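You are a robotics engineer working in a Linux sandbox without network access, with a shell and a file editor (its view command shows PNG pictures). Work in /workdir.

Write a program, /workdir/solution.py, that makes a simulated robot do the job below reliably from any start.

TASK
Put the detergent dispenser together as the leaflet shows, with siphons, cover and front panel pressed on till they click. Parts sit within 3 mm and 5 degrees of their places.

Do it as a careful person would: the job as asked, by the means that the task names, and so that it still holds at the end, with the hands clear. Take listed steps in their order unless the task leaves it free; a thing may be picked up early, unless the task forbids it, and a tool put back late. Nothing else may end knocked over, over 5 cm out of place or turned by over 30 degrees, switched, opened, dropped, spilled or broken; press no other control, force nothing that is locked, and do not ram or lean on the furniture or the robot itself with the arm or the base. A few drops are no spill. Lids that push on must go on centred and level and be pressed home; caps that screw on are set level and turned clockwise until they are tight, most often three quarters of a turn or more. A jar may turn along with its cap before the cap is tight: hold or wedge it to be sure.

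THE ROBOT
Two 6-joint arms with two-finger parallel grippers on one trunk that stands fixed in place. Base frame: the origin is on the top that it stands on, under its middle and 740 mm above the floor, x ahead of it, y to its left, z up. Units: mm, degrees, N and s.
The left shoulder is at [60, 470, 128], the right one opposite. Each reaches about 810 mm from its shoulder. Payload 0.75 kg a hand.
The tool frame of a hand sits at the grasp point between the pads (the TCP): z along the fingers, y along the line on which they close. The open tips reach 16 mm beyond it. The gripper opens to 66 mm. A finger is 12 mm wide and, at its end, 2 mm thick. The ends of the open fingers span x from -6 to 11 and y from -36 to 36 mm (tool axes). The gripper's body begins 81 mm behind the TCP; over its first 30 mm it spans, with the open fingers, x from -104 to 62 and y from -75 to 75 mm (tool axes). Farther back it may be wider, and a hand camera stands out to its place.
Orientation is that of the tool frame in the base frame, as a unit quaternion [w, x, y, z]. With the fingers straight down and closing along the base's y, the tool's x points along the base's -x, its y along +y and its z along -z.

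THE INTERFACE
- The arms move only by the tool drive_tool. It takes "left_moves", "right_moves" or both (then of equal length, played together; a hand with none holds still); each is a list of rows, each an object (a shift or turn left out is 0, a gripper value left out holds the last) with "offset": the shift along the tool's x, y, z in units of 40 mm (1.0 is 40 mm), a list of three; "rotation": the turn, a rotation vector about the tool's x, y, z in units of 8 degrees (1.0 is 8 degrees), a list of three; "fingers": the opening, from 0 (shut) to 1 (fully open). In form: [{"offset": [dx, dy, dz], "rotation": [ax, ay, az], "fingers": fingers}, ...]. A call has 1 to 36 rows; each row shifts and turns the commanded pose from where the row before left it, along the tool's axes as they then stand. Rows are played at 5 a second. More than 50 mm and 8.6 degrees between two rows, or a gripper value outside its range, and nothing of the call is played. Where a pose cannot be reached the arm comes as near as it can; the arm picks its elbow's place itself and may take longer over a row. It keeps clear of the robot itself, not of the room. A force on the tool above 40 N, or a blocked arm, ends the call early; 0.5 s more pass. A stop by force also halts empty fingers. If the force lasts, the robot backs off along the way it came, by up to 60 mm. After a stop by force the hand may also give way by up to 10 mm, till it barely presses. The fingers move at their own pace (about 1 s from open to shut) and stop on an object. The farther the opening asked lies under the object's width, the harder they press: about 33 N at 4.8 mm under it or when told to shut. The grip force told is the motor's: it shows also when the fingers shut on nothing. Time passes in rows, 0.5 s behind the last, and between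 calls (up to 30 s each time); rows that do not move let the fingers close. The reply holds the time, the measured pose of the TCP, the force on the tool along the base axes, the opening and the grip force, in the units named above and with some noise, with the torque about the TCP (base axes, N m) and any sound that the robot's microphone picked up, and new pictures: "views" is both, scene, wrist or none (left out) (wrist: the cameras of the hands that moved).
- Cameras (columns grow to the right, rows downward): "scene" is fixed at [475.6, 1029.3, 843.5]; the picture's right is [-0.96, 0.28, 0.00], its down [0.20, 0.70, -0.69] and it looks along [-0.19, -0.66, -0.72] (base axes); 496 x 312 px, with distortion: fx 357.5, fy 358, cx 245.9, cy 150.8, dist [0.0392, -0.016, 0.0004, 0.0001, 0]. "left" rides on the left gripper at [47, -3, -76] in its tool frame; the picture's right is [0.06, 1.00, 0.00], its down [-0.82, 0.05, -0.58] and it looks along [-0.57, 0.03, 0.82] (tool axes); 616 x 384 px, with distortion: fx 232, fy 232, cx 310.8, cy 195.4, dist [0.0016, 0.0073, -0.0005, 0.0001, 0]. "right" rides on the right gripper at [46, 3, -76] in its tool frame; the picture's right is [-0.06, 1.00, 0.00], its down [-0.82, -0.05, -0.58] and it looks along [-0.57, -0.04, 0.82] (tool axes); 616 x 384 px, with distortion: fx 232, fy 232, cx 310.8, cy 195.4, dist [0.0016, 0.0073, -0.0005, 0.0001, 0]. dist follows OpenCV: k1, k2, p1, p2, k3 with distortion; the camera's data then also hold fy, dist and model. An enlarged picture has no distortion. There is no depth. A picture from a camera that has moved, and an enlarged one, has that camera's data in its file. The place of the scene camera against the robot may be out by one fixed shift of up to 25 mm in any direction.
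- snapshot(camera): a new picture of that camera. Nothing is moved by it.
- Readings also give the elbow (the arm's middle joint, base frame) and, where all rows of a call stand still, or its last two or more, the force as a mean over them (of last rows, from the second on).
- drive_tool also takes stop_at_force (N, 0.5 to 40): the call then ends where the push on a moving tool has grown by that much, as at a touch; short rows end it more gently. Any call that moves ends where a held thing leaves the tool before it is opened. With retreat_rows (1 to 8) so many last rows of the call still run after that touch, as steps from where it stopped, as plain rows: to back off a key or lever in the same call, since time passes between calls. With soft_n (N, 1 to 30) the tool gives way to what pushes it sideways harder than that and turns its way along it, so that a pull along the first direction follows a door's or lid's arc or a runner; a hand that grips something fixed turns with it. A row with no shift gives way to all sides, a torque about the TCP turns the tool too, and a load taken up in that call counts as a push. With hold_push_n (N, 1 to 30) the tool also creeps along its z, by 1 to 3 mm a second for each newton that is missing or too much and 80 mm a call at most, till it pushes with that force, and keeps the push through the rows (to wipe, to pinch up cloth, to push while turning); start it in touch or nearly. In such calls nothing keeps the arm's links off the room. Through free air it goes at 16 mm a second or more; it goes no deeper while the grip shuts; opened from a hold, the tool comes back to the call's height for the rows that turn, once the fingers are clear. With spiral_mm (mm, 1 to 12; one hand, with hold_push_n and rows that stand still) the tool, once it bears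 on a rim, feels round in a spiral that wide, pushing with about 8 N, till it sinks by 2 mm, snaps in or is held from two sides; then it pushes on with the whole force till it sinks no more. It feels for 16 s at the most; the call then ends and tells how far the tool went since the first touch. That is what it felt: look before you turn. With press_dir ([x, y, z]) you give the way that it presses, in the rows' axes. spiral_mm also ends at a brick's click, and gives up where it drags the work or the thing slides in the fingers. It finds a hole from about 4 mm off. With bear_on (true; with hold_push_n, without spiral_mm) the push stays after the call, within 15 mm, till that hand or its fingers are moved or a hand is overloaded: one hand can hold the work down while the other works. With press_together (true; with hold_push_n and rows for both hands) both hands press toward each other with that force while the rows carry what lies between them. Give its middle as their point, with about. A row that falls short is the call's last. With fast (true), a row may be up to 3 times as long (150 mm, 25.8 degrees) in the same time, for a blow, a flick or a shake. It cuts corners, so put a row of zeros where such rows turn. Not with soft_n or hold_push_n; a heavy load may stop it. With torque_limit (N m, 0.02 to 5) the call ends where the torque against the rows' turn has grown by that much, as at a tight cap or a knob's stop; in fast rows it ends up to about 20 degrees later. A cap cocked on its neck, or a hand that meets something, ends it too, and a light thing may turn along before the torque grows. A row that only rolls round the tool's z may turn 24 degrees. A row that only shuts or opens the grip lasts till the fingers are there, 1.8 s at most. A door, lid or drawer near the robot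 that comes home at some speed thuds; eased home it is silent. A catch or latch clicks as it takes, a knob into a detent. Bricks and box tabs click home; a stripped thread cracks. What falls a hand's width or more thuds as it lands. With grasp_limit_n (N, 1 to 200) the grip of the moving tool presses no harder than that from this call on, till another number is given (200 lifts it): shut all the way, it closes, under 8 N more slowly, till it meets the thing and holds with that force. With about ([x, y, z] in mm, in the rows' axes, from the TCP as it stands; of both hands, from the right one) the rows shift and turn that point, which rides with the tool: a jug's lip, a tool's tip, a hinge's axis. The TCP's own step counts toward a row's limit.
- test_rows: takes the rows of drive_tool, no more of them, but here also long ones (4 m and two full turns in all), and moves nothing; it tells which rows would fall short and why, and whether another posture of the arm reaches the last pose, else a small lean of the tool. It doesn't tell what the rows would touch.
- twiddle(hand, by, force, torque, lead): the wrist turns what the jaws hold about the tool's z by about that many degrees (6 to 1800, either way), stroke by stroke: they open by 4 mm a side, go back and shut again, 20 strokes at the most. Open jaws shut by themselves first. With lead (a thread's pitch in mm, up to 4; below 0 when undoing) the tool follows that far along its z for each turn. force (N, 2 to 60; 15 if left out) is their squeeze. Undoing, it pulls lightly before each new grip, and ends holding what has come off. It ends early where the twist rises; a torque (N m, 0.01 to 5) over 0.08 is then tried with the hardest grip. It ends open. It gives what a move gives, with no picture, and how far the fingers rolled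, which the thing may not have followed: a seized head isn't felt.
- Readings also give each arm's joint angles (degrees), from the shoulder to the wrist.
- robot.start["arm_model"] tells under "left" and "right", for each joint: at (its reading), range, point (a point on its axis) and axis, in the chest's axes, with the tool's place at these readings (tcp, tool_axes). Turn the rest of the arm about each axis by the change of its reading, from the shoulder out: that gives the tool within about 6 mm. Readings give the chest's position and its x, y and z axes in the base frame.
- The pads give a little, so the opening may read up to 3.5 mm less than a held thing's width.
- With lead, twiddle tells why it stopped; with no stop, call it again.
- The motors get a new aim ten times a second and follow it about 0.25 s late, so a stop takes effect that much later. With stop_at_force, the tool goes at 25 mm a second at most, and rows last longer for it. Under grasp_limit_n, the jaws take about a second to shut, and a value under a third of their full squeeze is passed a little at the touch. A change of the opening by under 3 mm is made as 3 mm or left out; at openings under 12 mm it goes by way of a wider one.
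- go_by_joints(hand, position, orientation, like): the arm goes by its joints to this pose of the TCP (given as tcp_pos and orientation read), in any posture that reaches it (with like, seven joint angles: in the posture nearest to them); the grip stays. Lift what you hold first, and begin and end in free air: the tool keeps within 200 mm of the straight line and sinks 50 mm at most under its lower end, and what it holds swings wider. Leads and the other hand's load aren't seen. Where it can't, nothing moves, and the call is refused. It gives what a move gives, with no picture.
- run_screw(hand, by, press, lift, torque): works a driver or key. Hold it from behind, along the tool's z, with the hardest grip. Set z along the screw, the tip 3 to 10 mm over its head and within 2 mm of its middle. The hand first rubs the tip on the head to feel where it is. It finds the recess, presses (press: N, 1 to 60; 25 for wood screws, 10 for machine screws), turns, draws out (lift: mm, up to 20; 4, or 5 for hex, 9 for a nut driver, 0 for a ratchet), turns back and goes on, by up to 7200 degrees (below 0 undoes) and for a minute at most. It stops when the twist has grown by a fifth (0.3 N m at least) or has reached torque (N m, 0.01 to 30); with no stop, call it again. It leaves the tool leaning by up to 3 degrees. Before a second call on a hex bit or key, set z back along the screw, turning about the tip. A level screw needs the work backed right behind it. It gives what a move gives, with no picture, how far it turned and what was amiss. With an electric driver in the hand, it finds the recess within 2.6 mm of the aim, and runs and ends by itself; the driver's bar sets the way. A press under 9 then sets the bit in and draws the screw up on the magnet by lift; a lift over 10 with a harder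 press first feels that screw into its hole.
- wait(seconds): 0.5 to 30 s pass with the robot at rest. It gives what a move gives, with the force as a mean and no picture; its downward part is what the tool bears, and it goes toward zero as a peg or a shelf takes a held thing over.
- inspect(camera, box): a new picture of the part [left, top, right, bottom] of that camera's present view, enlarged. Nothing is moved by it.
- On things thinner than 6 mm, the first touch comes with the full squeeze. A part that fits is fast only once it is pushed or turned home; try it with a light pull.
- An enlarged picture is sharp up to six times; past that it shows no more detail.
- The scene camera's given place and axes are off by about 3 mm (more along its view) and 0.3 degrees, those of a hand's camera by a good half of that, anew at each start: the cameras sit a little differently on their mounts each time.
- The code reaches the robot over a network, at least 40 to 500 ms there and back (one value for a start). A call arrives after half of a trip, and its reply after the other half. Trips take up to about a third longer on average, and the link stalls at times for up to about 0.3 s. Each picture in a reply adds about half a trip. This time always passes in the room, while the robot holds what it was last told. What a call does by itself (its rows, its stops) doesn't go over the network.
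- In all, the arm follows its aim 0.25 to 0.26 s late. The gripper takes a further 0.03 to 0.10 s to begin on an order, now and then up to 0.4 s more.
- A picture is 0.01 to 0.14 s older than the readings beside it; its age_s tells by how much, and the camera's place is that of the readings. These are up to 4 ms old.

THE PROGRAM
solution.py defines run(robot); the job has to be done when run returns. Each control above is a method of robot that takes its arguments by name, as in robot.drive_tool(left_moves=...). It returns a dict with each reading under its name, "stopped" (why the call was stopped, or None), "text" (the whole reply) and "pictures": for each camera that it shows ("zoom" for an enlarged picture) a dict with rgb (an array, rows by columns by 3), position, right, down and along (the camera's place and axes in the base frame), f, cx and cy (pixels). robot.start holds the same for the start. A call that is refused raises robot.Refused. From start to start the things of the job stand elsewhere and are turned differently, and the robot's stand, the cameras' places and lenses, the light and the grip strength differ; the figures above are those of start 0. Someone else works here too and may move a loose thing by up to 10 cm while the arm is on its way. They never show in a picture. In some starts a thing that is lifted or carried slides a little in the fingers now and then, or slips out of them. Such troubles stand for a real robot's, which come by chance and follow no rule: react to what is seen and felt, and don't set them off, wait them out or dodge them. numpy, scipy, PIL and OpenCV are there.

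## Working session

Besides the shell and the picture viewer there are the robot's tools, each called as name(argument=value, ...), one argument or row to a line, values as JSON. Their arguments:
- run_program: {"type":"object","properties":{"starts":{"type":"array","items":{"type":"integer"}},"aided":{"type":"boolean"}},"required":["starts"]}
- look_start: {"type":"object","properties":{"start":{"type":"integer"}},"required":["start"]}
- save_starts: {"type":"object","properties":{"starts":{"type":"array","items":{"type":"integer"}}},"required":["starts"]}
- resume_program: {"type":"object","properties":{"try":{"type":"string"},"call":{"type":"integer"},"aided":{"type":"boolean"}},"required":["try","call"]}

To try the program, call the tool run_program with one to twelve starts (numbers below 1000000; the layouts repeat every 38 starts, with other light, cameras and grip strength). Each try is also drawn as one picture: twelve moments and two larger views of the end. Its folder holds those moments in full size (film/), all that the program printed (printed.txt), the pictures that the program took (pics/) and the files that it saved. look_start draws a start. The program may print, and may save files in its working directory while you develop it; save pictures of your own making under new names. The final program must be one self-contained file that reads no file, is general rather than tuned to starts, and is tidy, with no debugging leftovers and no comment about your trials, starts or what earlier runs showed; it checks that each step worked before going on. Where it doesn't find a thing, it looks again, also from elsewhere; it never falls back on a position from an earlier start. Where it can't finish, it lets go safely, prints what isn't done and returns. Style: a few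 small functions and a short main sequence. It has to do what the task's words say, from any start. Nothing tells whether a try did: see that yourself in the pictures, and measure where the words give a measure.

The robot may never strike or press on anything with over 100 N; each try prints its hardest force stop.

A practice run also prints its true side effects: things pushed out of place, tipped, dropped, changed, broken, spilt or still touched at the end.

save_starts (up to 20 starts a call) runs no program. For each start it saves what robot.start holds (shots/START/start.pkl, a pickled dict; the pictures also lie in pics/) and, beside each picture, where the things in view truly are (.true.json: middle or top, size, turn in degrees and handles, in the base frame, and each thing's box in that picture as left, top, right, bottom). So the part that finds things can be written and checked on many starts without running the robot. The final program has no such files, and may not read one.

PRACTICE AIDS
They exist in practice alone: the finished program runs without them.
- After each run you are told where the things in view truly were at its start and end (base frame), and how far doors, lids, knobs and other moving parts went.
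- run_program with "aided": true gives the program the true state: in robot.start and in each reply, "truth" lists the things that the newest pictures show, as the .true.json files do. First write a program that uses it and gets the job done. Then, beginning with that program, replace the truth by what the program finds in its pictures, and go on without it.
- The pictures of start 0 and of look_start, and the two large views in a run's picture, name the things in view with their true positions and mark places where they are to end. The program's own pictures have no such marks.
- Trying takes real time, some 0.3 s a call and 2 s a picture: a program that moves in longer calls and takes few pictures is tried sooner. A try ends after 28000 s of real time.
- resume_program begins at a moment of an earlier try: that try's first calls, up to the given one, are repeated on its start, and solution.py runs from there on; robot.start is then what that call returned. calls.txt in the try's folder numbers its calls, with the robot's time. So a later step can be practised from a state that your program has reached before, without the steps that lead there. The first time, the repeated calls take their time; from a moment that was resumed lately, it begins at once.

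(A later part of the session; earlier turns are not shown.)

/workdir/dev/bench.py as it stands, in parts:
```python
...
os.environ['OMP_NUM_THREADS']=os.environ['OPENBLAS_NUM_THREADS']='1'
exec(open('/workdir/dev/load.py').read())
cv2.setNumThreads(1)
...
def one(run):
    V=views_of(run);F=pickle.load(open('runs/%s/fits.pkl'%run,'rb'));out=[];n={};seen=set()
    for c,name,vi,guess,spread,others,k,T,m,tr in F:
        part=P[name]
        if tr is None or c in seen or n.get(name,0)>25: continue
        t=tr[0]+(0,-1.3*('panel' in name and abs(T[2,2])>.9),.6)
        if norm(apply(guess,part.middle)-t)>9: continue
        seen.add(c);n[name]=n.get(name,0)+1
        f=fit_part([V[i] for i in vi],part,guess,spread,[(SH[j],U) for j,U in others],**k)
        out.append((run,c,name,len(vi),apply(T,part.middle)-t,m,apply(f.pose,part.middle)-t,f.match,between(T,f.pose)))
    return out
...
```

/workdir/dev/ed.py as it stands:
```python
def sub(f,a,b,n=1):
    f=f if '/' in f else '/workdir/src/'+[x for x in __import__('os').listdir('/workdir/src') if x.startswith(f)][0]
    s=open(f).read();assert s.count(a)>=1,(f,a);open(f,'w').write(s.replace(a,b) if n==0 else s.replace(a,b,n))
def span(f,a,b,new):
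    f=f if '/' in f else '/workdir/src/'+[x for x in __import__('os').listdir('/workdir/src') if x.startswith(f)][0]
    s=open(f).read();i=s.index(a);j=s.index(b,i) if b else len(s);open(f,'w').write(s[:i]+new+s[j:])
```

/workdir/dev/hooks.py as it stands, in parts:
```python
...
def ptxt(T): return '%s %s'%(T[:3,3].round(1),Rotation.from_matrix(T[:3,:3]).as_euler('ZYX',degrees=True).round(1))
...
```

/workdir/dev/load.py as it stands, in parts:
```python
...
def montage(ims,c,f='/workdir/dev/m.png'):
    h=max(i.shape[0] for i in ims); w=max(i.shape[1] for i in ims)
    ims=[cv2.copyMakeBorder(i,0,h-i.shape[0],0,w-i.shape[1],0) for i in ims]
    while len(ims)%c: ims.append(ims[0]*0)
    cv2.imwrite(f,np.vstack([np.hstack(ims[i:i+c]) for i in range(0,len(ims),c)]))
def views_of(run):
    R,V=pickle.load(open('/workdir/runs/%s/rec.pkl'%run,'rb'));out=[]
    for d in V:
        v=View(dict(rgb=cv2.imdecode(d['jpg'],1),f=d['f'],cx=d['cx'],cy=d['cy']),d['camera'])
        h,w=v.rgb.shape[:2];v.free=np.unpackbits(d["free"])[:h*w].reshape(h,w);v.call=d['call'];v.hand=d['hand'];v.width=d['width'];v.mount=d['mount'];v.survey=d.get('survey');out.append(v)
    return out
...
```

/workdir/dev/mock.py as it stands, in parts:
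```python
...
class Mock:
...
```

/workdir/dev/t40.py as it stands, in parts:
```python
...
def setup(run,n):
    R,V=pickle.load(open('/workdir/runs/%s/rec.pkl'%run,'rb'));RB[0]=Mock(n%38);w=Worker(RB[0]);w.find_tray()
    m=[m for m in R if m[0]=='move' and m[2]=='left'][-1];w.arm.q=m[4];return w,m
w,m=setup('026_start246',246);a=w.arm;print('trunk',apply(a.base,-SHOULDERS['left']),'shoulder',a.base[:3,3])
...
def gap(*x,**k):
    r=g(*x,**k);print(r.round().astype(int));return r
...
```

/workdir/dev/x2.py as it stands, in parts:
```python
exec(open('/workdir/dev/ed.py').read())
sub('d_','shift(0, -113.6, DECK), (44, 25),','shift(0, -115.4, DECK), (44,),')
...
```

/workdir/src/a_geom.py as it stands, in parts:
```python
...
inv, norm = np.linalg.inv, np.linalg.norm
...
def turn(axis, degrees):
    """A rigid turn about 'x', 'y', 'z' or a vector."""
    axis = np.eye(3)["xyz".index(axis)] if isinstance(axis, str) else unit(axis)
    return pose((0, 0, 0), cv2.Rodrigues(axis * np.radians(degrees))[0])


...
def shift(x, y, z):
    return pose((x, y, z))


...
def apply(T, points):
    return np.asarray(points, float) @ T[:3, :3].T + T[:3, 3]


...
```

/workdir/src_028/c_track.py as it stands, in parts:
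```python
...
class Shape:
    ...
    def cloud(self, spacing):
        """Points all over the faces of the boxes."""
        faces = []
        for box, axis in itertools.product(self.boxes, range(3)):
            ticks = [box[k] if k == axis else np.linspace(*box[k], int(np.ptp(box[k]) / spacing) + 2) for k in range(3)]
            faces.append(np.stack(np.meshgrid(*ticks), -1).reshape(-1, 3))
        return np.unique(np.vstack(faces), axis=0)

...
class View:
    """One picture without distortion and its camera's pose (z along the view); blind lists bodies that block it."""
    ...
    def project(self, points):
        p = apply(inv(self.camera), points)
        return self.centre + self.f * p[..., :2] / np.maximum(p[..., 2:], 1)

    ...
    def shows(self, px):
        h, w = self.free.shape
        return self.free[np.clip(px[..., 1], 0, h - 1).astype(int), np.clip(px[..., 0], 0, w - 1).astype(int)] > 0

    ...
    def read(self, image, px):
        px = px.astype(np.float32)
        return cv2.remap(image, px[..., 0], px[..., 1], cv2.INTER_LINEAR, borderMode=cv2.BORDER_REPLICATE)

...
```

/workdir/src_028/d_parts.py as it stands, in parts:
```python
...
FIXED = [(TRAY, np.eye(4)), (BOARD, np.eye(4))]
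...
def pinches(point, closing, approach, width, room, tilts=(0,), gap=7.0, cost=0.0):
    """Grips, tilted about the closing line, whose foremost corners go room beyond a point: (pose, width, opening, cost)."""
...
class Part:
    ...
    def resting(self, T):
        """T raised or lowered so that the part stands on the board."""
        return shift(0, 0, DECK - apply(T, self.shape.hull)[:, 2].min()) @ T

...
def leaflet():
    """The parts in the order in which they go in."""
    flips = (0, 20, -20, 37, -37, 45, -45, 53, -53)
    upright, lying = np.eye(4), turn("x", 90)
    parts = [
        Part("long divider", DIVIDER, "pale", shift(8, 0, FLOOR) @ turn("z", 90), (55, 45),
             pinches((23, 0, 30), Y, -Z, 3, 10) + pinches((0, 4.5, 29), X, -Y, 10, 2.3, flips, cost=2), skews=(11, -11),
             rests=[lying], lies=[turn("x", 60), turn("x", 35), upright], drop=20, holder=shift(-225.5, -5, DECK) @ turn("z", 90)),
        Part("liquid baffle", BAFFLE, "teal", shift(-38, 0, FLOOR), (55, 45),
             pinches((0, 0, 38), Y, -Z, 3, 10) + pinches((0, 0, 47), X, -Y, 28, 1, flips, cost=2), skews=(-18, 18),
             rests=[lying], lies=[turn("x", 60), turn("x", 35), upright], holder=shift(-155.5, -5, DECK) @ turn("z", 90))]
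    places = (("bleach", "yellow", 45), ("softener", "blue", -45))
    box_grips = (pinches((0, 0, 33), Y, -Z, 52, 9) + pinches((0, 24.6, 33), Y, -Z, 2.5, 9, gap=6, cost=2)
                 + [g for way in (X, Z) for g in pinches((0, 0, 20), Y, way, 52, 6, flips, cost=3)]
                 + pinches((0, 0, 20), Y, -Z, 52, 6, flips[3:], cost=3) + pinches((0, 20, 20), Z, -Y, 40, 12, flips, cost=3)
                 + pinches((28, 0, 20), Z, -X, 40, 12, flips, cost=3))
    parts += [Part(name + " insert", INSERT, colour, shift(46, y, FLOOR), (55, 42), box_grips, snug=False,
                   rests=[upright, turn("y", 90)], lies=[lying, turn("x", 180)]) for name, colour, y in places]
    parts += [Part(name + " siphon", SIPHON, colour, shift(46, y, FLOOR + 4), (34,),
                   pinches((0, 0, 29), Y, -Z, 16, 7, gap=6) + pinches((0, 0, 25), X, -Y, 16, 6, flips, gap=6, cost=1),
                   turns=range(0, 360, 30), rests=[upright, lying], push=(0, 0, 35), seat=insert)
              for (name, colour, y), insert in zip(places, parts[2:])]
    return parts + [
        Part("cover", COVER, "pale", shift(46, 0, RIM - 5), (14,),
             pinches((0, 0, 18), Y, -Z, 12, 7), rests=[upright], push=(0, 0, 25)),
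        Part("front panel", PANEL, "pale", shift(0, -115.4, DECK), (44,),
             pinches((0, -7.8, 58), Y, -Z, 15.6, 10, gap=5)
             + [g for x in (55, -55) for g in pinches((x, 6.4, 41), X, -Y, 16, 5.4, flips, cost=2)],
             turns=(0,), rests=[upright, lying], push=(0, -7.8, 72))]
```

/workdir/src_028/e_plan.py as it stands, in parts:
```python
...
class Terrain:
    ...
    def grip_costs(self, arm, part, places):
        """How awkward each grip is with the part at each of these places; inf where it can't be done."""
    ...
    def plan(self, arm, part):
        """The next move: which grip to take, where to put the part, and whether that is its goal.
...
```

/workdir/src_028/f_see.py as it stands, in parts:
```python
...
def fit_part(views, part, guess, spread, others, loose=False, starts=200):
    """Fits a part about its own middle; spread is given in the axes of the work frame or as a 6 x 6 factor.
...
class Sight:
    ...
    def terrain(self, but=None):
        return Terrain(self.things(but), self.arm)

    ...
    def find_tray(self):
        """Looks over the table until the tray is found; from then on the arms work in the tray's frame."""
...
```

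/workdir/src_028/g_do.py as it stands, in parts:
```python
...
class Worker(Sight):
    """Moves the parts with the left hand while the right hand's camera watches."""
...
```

View /workdir/dev/m2.png

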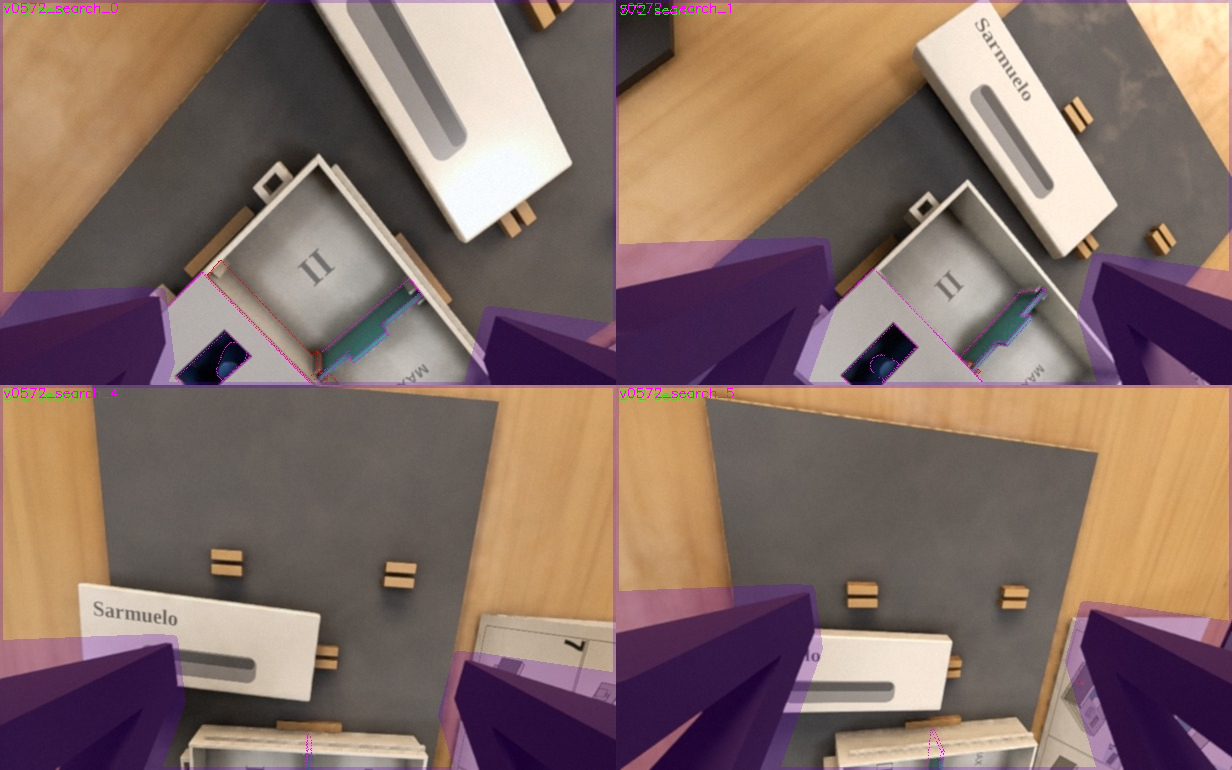

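View /workdir/dev/m.png

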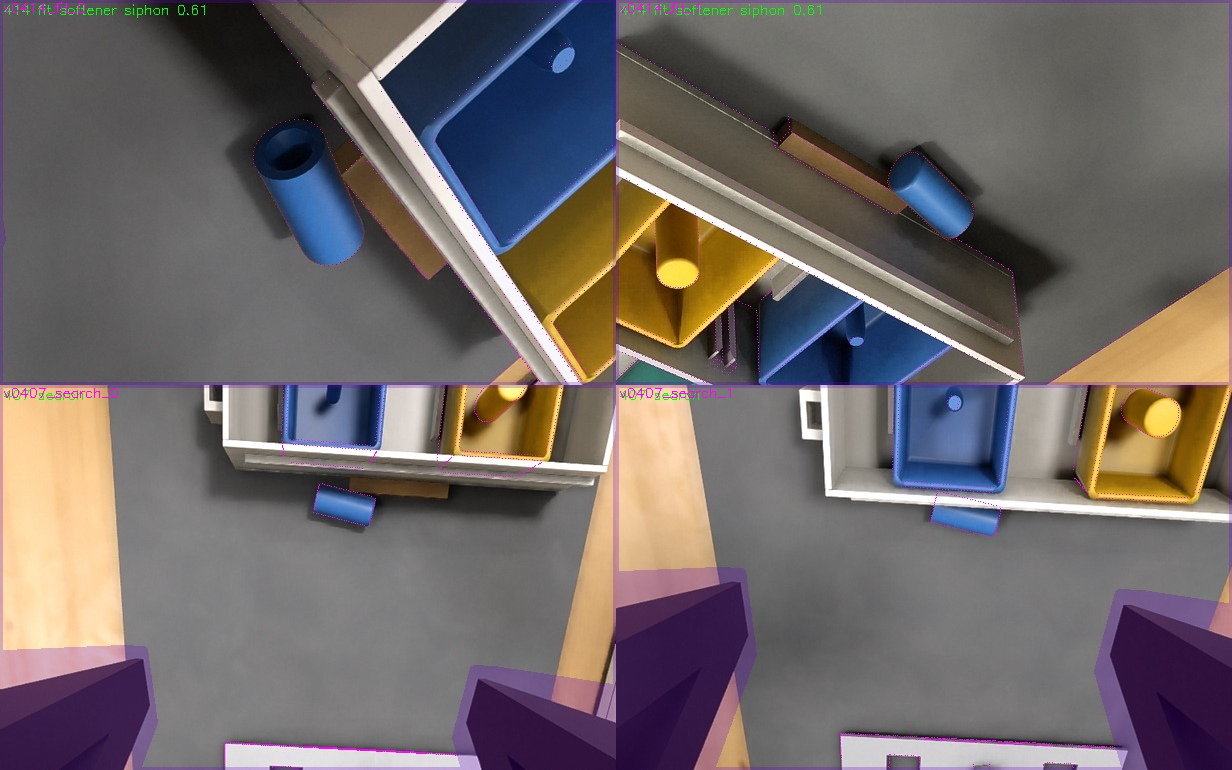

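```bash
cd /workdir && cp -r src src_029 && cat dev/load.py | cut -c1-220 && for f in dev/t4[0-2].py; do echo "## $f"; cut -c1-240 $f | head -30; done; echo '## mock'; cut -c1-220 dev/mock.py
```

```text
import sys,pickle,glob,json,time
exec(''.join(open(f).read() for f in sorted(glob.glob('/workdir/src/[a-y]_*.py'))))
np.set_printoptions(precision=2,suppress=True,linewidth=170)
def cam_of(pic): 
    R=np.c_[pic['right'],pic['down'],pic['along']];u,_,v=np.linalg.svd(R);return pose(pic['position'],u@v)
def overlay(view,placed,k=1,col=(0,255,0)):
    im=cv2.resize(view.rgb[...,::-1],None,fx=k,fy=k,interpolation=cv2.INTER_CUBIC).copy()
    fr=cv2.resize(view.free,None,fx=k,fy=k,interpolation=cv2.INTER_NEAREST)
    im[(fr==0)]=(im[fr==0]*0.7+np.array([60,0,30])).astype(np.uint8)
    for i,(s,T) in enumerate(placed):
        p,t,*b=view.visible_edges(s,T,placed[:i]+placed[i+1:],5000)
        for u in (view.project(p)+0.5)*k-0.5:
            x,y=int(round(u[0])),int(round(u[1]))
            cv2.circle(im,(x,y),1 if k>2 else 0,[(0,0,255),(255,0,255),(0,200,0),(255,120,0)][i%4],-1)
    return im
def montage(ims,c,f='/workdir/dev/m.png'):
    h=max(i.shape[0] for i in ims); w=max(i.shape[1] for i in ims)
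    ims=[cv2.copyMakeBorder(i,0,h-i.shape[0],0,w-i.shape[1],0) for i in ims]
    while len(ims)%c: ims.append(ims[0]*0)
    cv2.imwrite(f,np.vstack([np.hstack(ims[i:i+c]) for i in range(0,len(ims),c)]))
def views_of(run):
    R,V=pickle.load(open('/workdir/runs/%s/rec.pkl'%run,'rb'));out=[]
    for d in V:
        v=View(dict(rgb=cv2.imdecode(d['jpg'],1),f=d['f'],cx=d['cx'],cy=d['cy']),d['camera'])
        h,w=v.rgb.shape[:2];v.free=np.unpackbits(d["free"])[:h*w].reshape(h,w);v.call=d['call'];v.hand=d['hand'];v.width=d['width'];v.mount=d['mount'];v.survey=d.get('survey');out.append(v)
    return out
def ptxt(T): return '%s %s'%(T[:3,3].round(1),Rotation.from_matrix(T[:3,:3]).as_euler('ZYX',degrees=True).round(1))
E=lambda p,a:pose(p,Rotation.from_euler('ZYX',a,degrees=True).as_matrix())
## dev/t40.py
__name__='x'
exec(open('/workdir/dev/mock.py').read())
E=lambda p,a:pose(p,Rotation.from_euler('ZYX',a,degrees=True).as_matrix())
def setup(run,n):
    R,V=pickle.load(open('/workdir/runs/%s/rec.pkl'%run,'rb'));RB[0]=Mock(n%38);w=Worker(RB[0]);w.find_tray()
    m=[m for m in R if m[0]=='move' and m[2]=='left'][-1];w.arm.q=m[4];return w,m
w,m=setup('026_start246',246);a=w.arm;print('trunk',apply(a.base,-SHOULDERS['left']),'shoulder',a.base[:3,3])
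T=w.terrain();pts=np.vstack([HAND.cloud(16),finger_points(66)[::3]]);g=T.gap
def gap(*x,**k):
    r=g(*x,**k);print(r.round().astype(int));return r
vp=T.viewpoints(a,np.array([0,-15,22.]),390);print(a.joints(vp[0]))
for d in (0,2):
    across=[a.q,*[np.r_[q[0],-18,120,0,78,q[5]] for q in (a.q,a.joints(vp[0]))[:d]],a.joints(vp[0])]
    gap(np.array([a.base@forward(q) for x,y in zip(across,across[1:]) for q in np.linspace(x,y,int(np.abs(x-y).max()/2.5)+2)]),pts)
## dev/t41.py
exec(open('/workdir/dev/t40.py').read().split("w,m=setup(")[0])
w,m=setup('026_start234',234);a=w.arm;P=w.parts
for p in P[:3]: p.pose=p.goal
P[3].pose=E((183.7,-54.5,51.5),(-15,.6,-179.5));P[4].pose=shift(210.5,-115.9,11.5);P[5].pose=shift(150.2,-115.6,11.5);P[6].pose=shift(295.9,-5.3,11.4);P[7].pose=E((-298.2,-4.7,11.4),(-90,0,0))
T=w.terrain(P[3]);p=P[3]
for k in range(len(p.grips)//2):
    t=p.pose@p.grips[k]
    if t[2,2]<-.45: print(k,t[:3,2].round(1),t[:3,1].round(1),'z%.0f'%t[2,3],'free',[int(a.freedom(x)) for x in(t,t@shift(0,0,-50),shift(0,0,75)@t)],'body %.0f'%T.gap(t[None],HAND.cloud(16))[0],'tips %.1f'%T.gap(t[None],finger_points(66),Fa
## dev/t42.py
# parts moved to random free places and lies: can they all be planned?
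exec(open('/workdir/dev/t40.py').read().split("w,m=setup(")[0])
rng=np.random.default_rng(int(sys.argv[1]));bad=0;N=0;t0=time.time()
while time.time()-t0<float(sys.argv[2]):
    n=int(rng.integers(38));RB[0]=Mock(n);w=Worker(RB[0]);w.find_tray();k=int(rng.integers(8));P=w.parts;p=P[k]
    for j,q in enumerate(P): q.pose=q.goal if j<k else RB[0].true[q.name]
    T=w.terrain(p);base=p.pose
    if sys.argv[3]=='drop': base=shift(*apply(base,p.middle))@turn('z',rng.uniform(0,360))@p.lies[rng.integers(len(p.lies))]@shift(*-p.middle)
    for _ in range(200):
        a=rng.uniform(0,6.283);c=apply(base,p.middle)
        X_=p.resting(shift(*rng.uniform(30,100)*np.array([np.cos(a),np.sin(a),0]))@shift(*c)@turn('z',rng.uniform(-40,40))@shift(*-c)@base)
        m=apply(X_,p.middle)
        if T.gap(X_[None],p.shape.cloud(5),wide=False)[0]>-.3 and abs(m[0])<345 and -170<m[1]<120: break
    else: continue
    p.pose=X_;N+=1
    try: T.plan(w.arm,p)
    except Trouble: bad+=1;print(n,p.name,apply(X_,p.middle).round(),ptxt(X_)[-18:],'now',np.isfinite(T.grip_costs(w.arm,p,[X_])).sum(),flush=True)
print(bad,'of',N)
## mock
import sys,glob,pickle,json,time,traceback,types
exec(''.join(open(f).read() for f in sorted(glob.glob('/workdir/src/[a-z]_*.py'))))
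np.set_printoptions(precision=1,suppress=True,linewidth=170)
def ptxt(T): return '%s %s'%(T[:3,3].round(),Rotation.from_matrix(T[:3,:3]).as_euler('ZYX',degrees=True).round())
def layout(n):
    tr={}
    for f in glob.glob('/workdir/shots/%d/pics/*.true.json'%n):
        d=json.load(open(f))
        for t in (d if isinstance(d,list) else d.get('things',d.get('truth',[]))): tr[t['name']]=t
    b=tr['grey work board'];W=shift(0,-25,0)@inv(shift(*b['centre'][:2],0)@turn('z',b['yaw']));out={}
    for p in leaflet():
        t=tr.get({'cover':'insert cover'}.get(p.name,p.name))
        if t is None: out[p.name]=shift(296,-5,DECK) if p.name=='cover' else shift(151,-115,DECK);continue
        T=shift(*apply(W,t['centre']))@turn('z',t['yaw']-b['yaw'])@turn('x',t['tilt'])@shift(*-p.middle)
        out[p.name]=T if t['tilt'] else p.resting(T)
    return W,out
class Mock:
    class Refused(Exception): pass
    def __init__(s,n):
        s.start=pickle.load(open('/workdir/shots/%d/start.pkl'%n,'rb'));s.W,s.true=layout(n);s.r=dict(s.start);s.T={};s.held=None;s.n=0
        for h in('left','right'):
            w,x,y,z=s.start[h+'_orientation'];s.T[h]=pose(s.start[h+'_tcp_pos'],Rotation.from_quat([x,y,z,w]).as_matrix())
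    def drive_tool(s,**k):
        (h,rows),=k.items();h=h[:-6];s.n+=1;s.r['text']='';s.r['stopped']=None
        assert 0<len(rows)<=36
        for r in rows:
            o,a=np.array(r.get('offset',[0,0,0]))*40,np.array(r.get('rotation',[0,0,0]))*8
            assert norm(o)<=50 and norm(a)<=8.6,(o,a)
            s.T[h]=s.T[h]@nudged(np.eye(4),np.r_[o,a])
            if 'fingers' in r:
                w=r['fingers']*66;tool=s.W@s.T[h]
                if w>0: s.held=None
                else:
                    for p in WK[0].parts:
                        G=s.true[p.name]@p.grips;d=norm(G[:,:3,3]-tool[:3,3],axis=1)+10*norm(G[:,:3,1]-tool[:3,1],axis=1)
                        if d.min()<9: s.held=(p,inv(tool)@s.true[p.name]);w=p.widths[d.argmin()]-1
                s.r[h+'_gripper_width']=w
        if s.held and h=='left':
            p=s.held[0];T=s.W@s.T[h]@s.held[1];near=norm(p.miss(T)[:2])<4 and norm(p.miss(T)[3:])<6
            low=p.miss(T)[2] if near else apply(T,p.shape.hull)[:,2].min()-DECK
            s.true[p.name]=shift(0,0,max(0,-low))@T
            if near and low<0 and p.push: s.r['text']='snap'
        elif h=='left':
            for p in WK[0].parts:
                m=p.miss(s.true[p.name])
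                if norm(m[:2])<4 and p.drop: s.true[p.name]=shift(0,0,-m[2])@s.true[p.name]
        x,y,z,w=Rotation.from_matrix(s.T[h][:3,:3]).as_quat();s.r[h+'_orientation']=[w,x,y,z];s.r[h+'_tcp_pos']=s.T[h][:3,3]
        s.r[h+'_ft_force']=[0,0,0]
        return dict(s.r)
    def inspect(s,camera,box): return {'pictures':{'zoom':s.start['pictures'][camera]}}
WK=[None];RB=[None];LOGS=[]
def ft(s): WK[0]=s;s.arm.base=RB[0].W@s.arm.base
Sight.find_tray=ft;Sight.locate=lambda *a,**k:True
PLAY=PLAY*0
def fit_part(views,part,guess,spread,others,loose=False,starts=0):
    T=min((RB[0].true[part.name]@S for S in part.turns),key=lambda T:norm(between(T,guess)[3:]))
    return types.SimpleNamespace(pose=T,score=.7)
def recognise(parts,views,newest):
    for p in parts:
        if p.pose is None: p.pose,p.sure=RB[0].true[p.name],p.shape.tube is None
    return []
def bore_contrast(v,p,z): return .05 if z else .3
_plan=Terrain.plan
def plan(s,arm,p):
    r=_plan(s,arm,p);LOGS.append(p.name[0]+p.name.split()[-1][0]+str(r[0])+'*'*int(r[2]));return r
Terrain.plan=plan
if __name__=='__main__':
  for n in (map(int,sys.argv[1:]) if len(sys.argv)>1 else range(38)):
    RB[0]=Mock(n);LOGS.clear();t=time.time();print(n,end=' ')
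    try: run(RB[0])
    except Exception: print(traceback.format_exc()[-700:])
    print('   ',' '.join(LOGS),RB[0].n,'calls %.0fs'%(time.time()-t),flush=True)
```

```bash
cd /workdir && python3 - <<'E'
exec(open('dev/ed.py').read())
sub('d_','''pinches((0, 0, 29), Y, -Z, 16, 7, gap=6) + pinches((0, 0, 25), X, -Y, 16, 6, flips, gap=6, cost=1),
''','''pinches((0, 0, 29), Y, -Z, 16, 7, gap=6) + pinches((0, 0, 25), X, -Y, 16, 6, flips, gap=6, cost=1)
                   + pinches((0, 0, 17.5), Z, -Y, 35, 4, (0, 15), gap=5, cost=4),
''')
E
cat > dev/t43.py <<'E'
# parts slid in a random direction till they touch something (or 130 mm): can they be planned?
exec(open('/workdir/dev/t40.py').read().split("w,m=setup(")[0])
rng=np.random.default_rng(int(sys.argv[1]));bad={};N={};t0=time.time();ks=[int(c) for c in sys.argv[3]]
while time.time()-t0<float(sys.argv[2]):
    n=int(rng.integers(38));RB[0]=Mock(n);w=Worker(RB[0]);w.find_tray();k=int(rng.choice(ks));P=w.parts;p=P[k]
    for j,q in enumerate(P): q.pose=q.goal if j<k else RB[0].true[q.name]
    T=w.terrain(p);base=p.pose
    if k in(0,1,4,5): base=shift(*apply(base,p.middle))@turn('z',rng.uniform(0,360))@turn('x',90)@turn('z',rng.uniform(0,360)*(k>3))@shift(*-p.middle)
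    c=apply(base,p.middle);ok=None
    for _ in range(60):
        a=rng.uniform(0,6.283);B=shift(*c)@turn('z',rng.uniform(-40,40))@shift(*-c)@base
        Xs=np.array([p.resting(shift(*d*np.array([np.cos(a),np.sin(a),0]))@B) for d in range(20,130,2)])
        m=(Xs@shift(*p.middle))[:,:3,3];g=(T.gap(Xs,p.shape.cloud(5) if k not in(4,5) else p.shape.cloud(3),wide=False)>-1.3*(k in(4,5))-.3)
        if not g[0] or g.all(): continue
        i=np.argmin(g)-1
        if abs(m[i,0])<345 and -170<m[i,1]<120: ok=Xs[i];break
    if ok is None: continue
    p.pose=X_=ok;N[p.name]=N.get(p.name,0)+1
    try: T.plan(w.arm,p)
    except Trouble: bad[p.name]=bad.get(p.name,0)+1;print(n,p.name,apply(X_,p.middle).round(),ptxt(X_)[-18:],'now',np.isfinite(T.grip_costs(w.arm,p,[X_])).sum(),flush=True)
print(bad,'of',N)
E
(python3 dev/t43.py 1 150 45 > dev/o1.txt &  python3 dev/t43.py 2 150 012367 > dev/o2.txt; wait); tail -12 dev/o1.txt; tail -22 dev/o2.txt
```

```text
14 softener siphon [110. -65.  19.] ] [ 52.   8. -90.] now 0
16 bleach siphon [ 177. -108.   19.] ] [-21. -40. -90.] now 2
33 softener siphon [ 235. -110.   19.] ] [-44.  51.  90.] now 1
31 softener siphon [  99. -105.   19.] ] [169.  58. -90.] now 4
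34 bleach siphon [ 305. -146.   19.] ] [ 64. -21.  90.] now 0
3 bleach siphon [ 250. -112.   19.] -115.   54.  -90.] now 11
11 bleach siphon [ 243. -101.   19.] ] [-10. -53. -90.] now 2
16 bleach siphon [238. -99.  19.] ] [-42.  28. -90.] now 0
35 softener siphon [ 105. -105.   19.] -121.  -11.   90.] now 0
1 softener siphon [  95. -110.   19.] ] [-14. -50. -90.] now 2
8 bleach siphon [105. -83.  19.] ] [141.   0. -90.] now 0
{'softener siphon': 28, 'bleach siphon': 32} of {'softener siphon': 45, 'bleach siphon': 55}
{} of {'bleach insert': 60, 'cover': 44, 'softener insert': 57, 'front panel': 55, 'long divider': 3}
```

```bash
cd /workdir && sed -i "s/@turn('z',rng.uniform(0,360)\*(k>3))//" dev/t43.py && (python3 dev/t43.py 1 150 45 > dev/o1.txt &  python3 dev/t43.py 2 150 01 > dev/o2.txt; wait); tail -32 dev/o1.txt; tail -12 dev/o2.txt
```

```text
28 softener siphon [  85. -121.   19.] -130.    0.   90.] now 0
13 bleach siphon [238.   7.  19.] 19.] [41.  0. 90.] now 0
32 softener siphon [106. -59.  19.] ] [-28.   0.  90.] now 0
29 bleach siphon [ 300. -132.   19.] -119.    0.   90.] now 0
14 bleach siphon [238. -86.  19.] ] [139.   0.  90.] now 0
5 bleach siphon [ 181. -101.   19.] -129.    0.   90.] now 0
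33 softener siphon [103. -90.  19.] -169.    0.   90.] now 0
36 softener siphon [102. -54.  19.] -170.    0.   90.] now 0
22 bleach siphon [105. -45.  19.] ] [-21.   0.  90.] now 0
31 softener siphon [112. -86.  19.] ] [-63.   0.  90.] now 0
5 softener siphon [103. -72.  19.] -165.    0.   90.] now 0
15 bleach siphon [ 155. -131.   19.] ] [171.   0.  90.] now 0
32 bleach siphon [ 306. -147.   19.] 19.] [72.  0. 90.] now 0
15 softener siphon [236. -96.  19.] ] [133.   0.  90.] now 0
9 softener siphon [237. -37.  19.] ] [136.   0.  90.] now 0
22 bleach siphon [ 304. -142.   19.] 19.] [65.  0. 90.] now 0
37 softener siphon [109. -59.  19.] -137.    0.   90.] now 0
{'softener siphon': 9, 'bleach siphon': 8} of {'softener siphon': 53, 'bleach siphon': 51}
{} of {'long divider': 10}
```

```bash
cd /workdir && cat > dev/t44.py <<'E'
exec(open('/workdir/dev/load.py').read())
ims=[]
for run in sorted(glob.glob('runs/02[789]_*')):
    run=run[5:];F=pickle.load(open('runs/%s/fits.pkl'%run,'rb'));c=[]
    R,V=pickle.load(open('/workdir/runs/%s/rec.pkl'%run,'rb'))
    for f in F:
        if f[1]=='front panel' and f[8]>.5:
            for i in f[2]:
                e=apply(inv(f[7]),V[i]['camera'][:3,3])-(0,-15.6,30);c.append((-e[1]/norm(e),i,f[7]))
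    if not c: continue
    s,i,T=max(c,key=lambda c:c[0])
    if s<.25: continue
    d=V[i];v=View(dict(rgb=cv2.imdecode(d['jpg'],1),f=d['f'],cx=d['cx'],cy=d['cy']),d['camera'])
    x,z=np.meshgrid(np.arange(-100,100,.5),np.arange(76,-4,-.5))
    im=v.read(v.rgb,v.project(apply(T,np.stack([x,0*x-15.6,z],-1))))[...,::-1].copy()
    cv2.putText(im,'%s %.2f'%(run[-3:],s),(300,14),0,.45,(0,160,0),1);ims.append(im)
montage(ims[:15],3)
E
python3 dev/t44.py; cut -c1-250 dev/bench.py | head -40
```

```text
# replays recorded fits against the truth: bench.py verbose-name runs... [-- statements]
import os
os.environ['OMP_NUM_THREADS']=os.environ['OPENBLAS_NUM_THREADS']='1'
exec(open('/workdir/dev/load.py').read())
cv2.setNumThreads(1)
A=sys.argv[2:];ex=A[A.index('--')+1:] if '--' in A else [];runs=A[:A.index('--')] if '--' in A else A
for a in ex: exec(a)
from multiprocessing import Pool
P={p.name:p for p in leaflet()};SH=[TRAY,BOARD,DIVIDER,BAFFLE,INSERT,SIPHON,COVER,PANEL]
def one(run):
    V=views_of(run);F=pickle.load(open('runs/%s/fits.pkl'%run,'rb'));out=[];n={};seen=set()
    for c,name,vi,guess,spread,others,k,T,m,tr in F:
        part=P[name]
        if tr is None or c in seen or n.get(name,0)>25: continue
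        t=tr[0]+(0,-1.3*('panel' in name and abs(T[2,2])>.9),.6)
        if norm(apply(guess,part.middle)-t)>9: continue
        seen.add(c);n[name]=n.get(name,0)+1
        f=fit_part([V[i] for i in vi],part,guess,spread,[(SH[j],U) for j,U in others],**k)
        out.append((run,c,name,len(vi),apply(T,part.middle)-t,m,apply(f.pose,part.middle)-t,f.match,between(T,f.pose)))
    return out
if __name__=='__main__':
    t=time.time();by={}
    for run,c,name,nv,e0,m0,e1,m1,d in sum(Pool(2).map(one,runs),[]):
        by.setdefault((name.split()[-1],nv),[]).append((norm(e0),m0,norm(e1),m1))
        if sys.argv[1] in name and (norm(e1)>2.5 or norm(d)>1.5): print(run[-2:],c,name[-8:],nv,e0.round(1),'%.2f'%m0,'->',e1.round(1),'%.2f'%m1,d[3:].round(1))
    for n in sorted(by):
        d=np.array(by[n]);print('%-8s %d n%3d'%(*n,len(d)),'old %.2f bad %d m%.2f'%(np.median(d[:,0]),(d[:,0]>2.7).sum(),d[:,1].mean()),'| new %.2f bad %d m%.2f min %.2f'%(np.median(d[:,2]),(d[:,2]>2.7).sum(),d[:,3].mean(),d[:,3].min()))
    print('%.0fs'%(time.time()-t))Traceback (most recent call last):
  File "/workdir/dev/t44.py", line 17, in <module>
    montage(ims[:15],3)
    ~~~~~~~^^^^^^^^^^^^
  File "<string>", line 17, in montage
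ValueError: max() iterable argument is empty
```

View /workdir/dev/m.png

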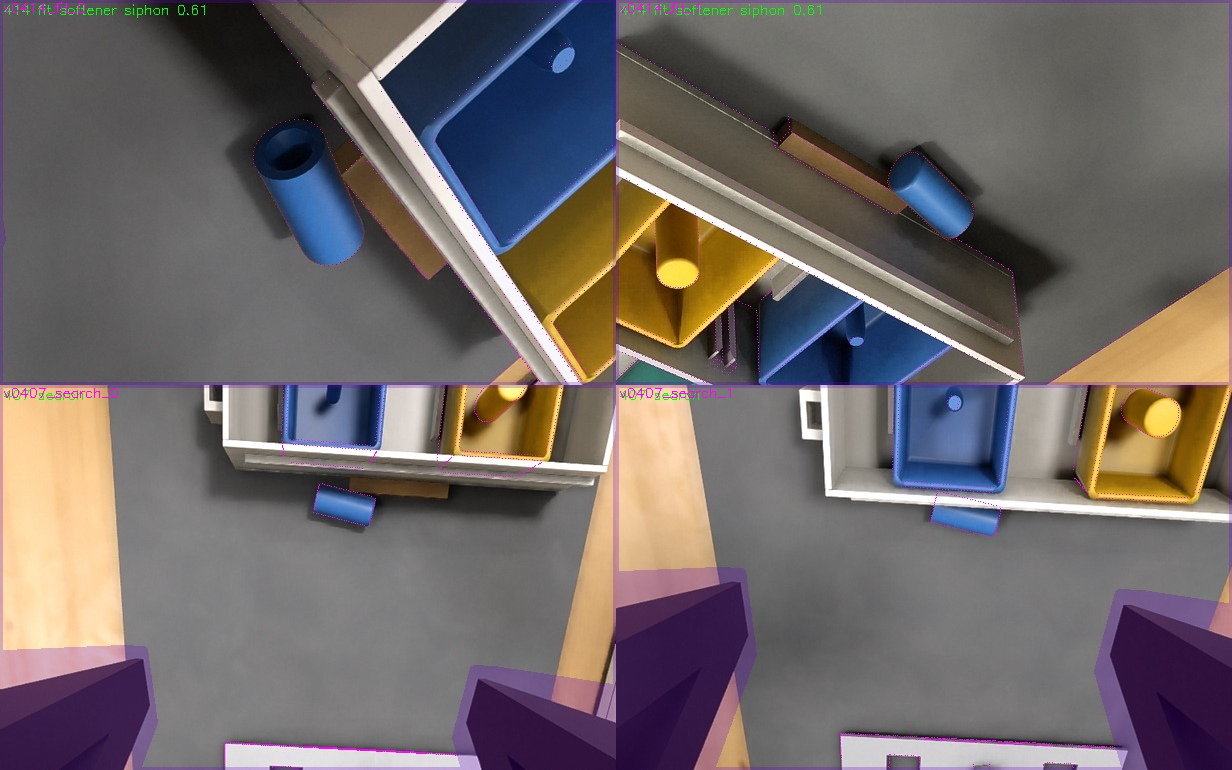

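```bash
cd /workdir && cat > dev/t44.py <<'E'
exec(open('/workdir/dev/load.py').read())
ims=[]
for run in sorted(glob.glob('runs/02[4-9]_*')):
    run=run[5:]
    try: F=pickle.load(open('runs/%s/fits.pkl'%run,'rb'));R,V=pickle.load(open('/workdir/runs/%s/rec.pkl'%run,'rb'))
    except Exception: continue
    c=[];Fp=[f for f in F if f[1]=='front panel' and f[8]>.45]
    if not Fp: continue
    pairs=[(i,f[7]) for f in Fp for i in f[2]]+[(i,Fp[0][7]) for i,d in enumerate(V) if d['call']<Fp[0][0]]
    for i,T in pairs:
        d=V[i];e=apply(inv(T),d['camera'][:3,3])-(0,-15.6,30);p=apply(inv(d['camera'])@T,[(-60,-15.6,20),(60,-15.6,20)]);px=d['f']*p[:,:2]/p[:,2:]+(d['cx'],d['cy'])
        if (px>0).all() and (px<(616,250)).all(): c.append((-e[1]/norm(e),i,T))
    if not c: continue
    s,i,T=max(c,key=lambda c:c[0])
    if s<.15: continue
    d=V[i];v=View(dict(rgb=cv2.imdecode(d['jpg'],1),f=d['f'],cx=d['cx'],cy=d['cy']),d['camera'])
    x,z=np.meshgrid(np.arange(-100,100,.5),np.arange(76,-4,-.5))
    im=v.read(v.rgb,v.project(apply(T,np.stack([x,0*x-15.6,z],-1))))[...,::-1].copy()
    cv2.putText(im,'%s %.2f'%(run[-3:],s),(300,14),0,.45,(0,160,0),1);ims.append(im)
print(len(ims));montage(ims[:12],3)
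E
python3 dev/t44.py; head -c 1500 dev/sr.py
```

```text
6
import sys,re,glob,numpy as np
for f in sorted(glob.glob('/workdir/runs/%s_start*/log.txt'%sys.argv[1])):
    out=[];rk={}
    for l in open(f):
        m=re.search(r'cand (\D+) \d+ ([-\d.]+)',l)
        if m: rk[m[1]]=m[2]
        if 'FOUND' in l:
            n=re.search(r'FOUND ([a-z ]+) ',l)[1];v=[np.array(x.replace(',',' ').split(),float) for x in re.findall(r'\[([^\]\[]*)\]',l)]
            sh=''.join(w[:2] for w in n.split())
            out.append('%s --'%sh if '--' in l else '%s %s e%.0f'%(sh,rk.get(n),np.linalg.norm(v[2]-v[3])) if len(v)>3 else sh+'?')
        if re.search('FAILED|TROUBLE|Error',l): out.append(l[10:70].strip())
    print(f.split('/')[-2],'; '.join(out))
```

View /workdir/dev/m.png

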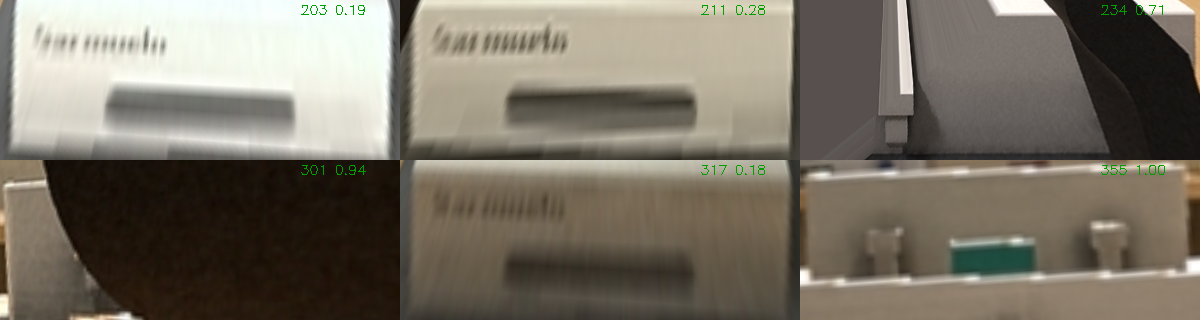

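```bash
cd /workdir && cat > dev/t45.py <<'E'
exec(open('/workdir/dev/load.py').read())
V=[v for v in views_of('029_start380') if v.survey and v.call>468];P=leaflet();p=P[7];oth=FIXED+[(q.shape,q.goal) for q in P[:7]]
W=shift(0,-25,0)@inv(shift(343,237,0)@turn('z',-135));c=apply(W,(408,400,25));print(c)
best=[]
for a in (87,267):
    T=shift(*c)@turn('z',a)@turn('x',-90)@shift(*-p.middle)
    sh=[v for v in V if v.shows(v.project(apply(T,p.shape.cloud(10)))).mean()>.6]
    f=fit_part(sh,p,T,np.array([7,7,7,6,6,4.]),oth);print(len(sh),f.score,f.afloat,ptxt(f.pose));best.append(f)
T=best[0].pose;ims=[]
for v in sh[:4]:
    x,z=np.meshgrid(np.arange(-100,100,1/3),np.arange(76,-4,-1/3))
    im=v.read(v.rgb,v.project(apply(T,np.stack([x,0*x-15.6,z],-1))))[...,::-1].copy();ims.append(im)
    g=im.mean(2);col=g[:,280:320].mean(1);d=np.abs(np.gradient(col));print('z',[round(z[k,0],1) for k in range(1,len(d)-1) if d[k]>4 and d[k]>=d[k-1] and d[k]>d[k+1]])
    row=g[158:170].mean(0);d=np.abs(np.gradient(row));print('x',[round(x[0,k],1) for k in range(1,len(d)-1) if d[k]>6 and d[k]>=d[k-1] and d[k]>d[k+1]])
montage(ims,2)
E
python3 dev/t45.py | sed 's/np.float64//g'; grep -l "recognise(" dev/t*.py | tail -4
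```

```text
[-161.22  -94.3    25.  ]
9 0.6621014585662103 -0.9218916315843781 [-126.2  -96.8   23.2] [ 86.5  -0.2 -89.5]
9 0.6622902188954684 -0.975976102808481 [-198.   -92.4   23.8] [-93.5   0.2 -90.5]
z [(74.3), (72.0), (32.0), (30.3), (21.7), (10.0), (0.7), (-1.7)]
x [(-84.0), (-81.7), (47.3), (94.7)]
z [(71.3), (31.3), (21.7), (10.3), (0.0)]
x [(-94.7), (-47.3), (47.7), (95.0)]
z [(72.7), (69.7), (30.7), (21.0), (9.3), (-0.3)]
x [(-94.7), (-20.7), (-20.0), (47.0), (94.7)]
z [(70.7), (30.7), (21.0), (9.3), (-0.3)]
x [(-95.3), (-48.3), (47.0), (94.3), (97.7)]
dev/t17.py
```

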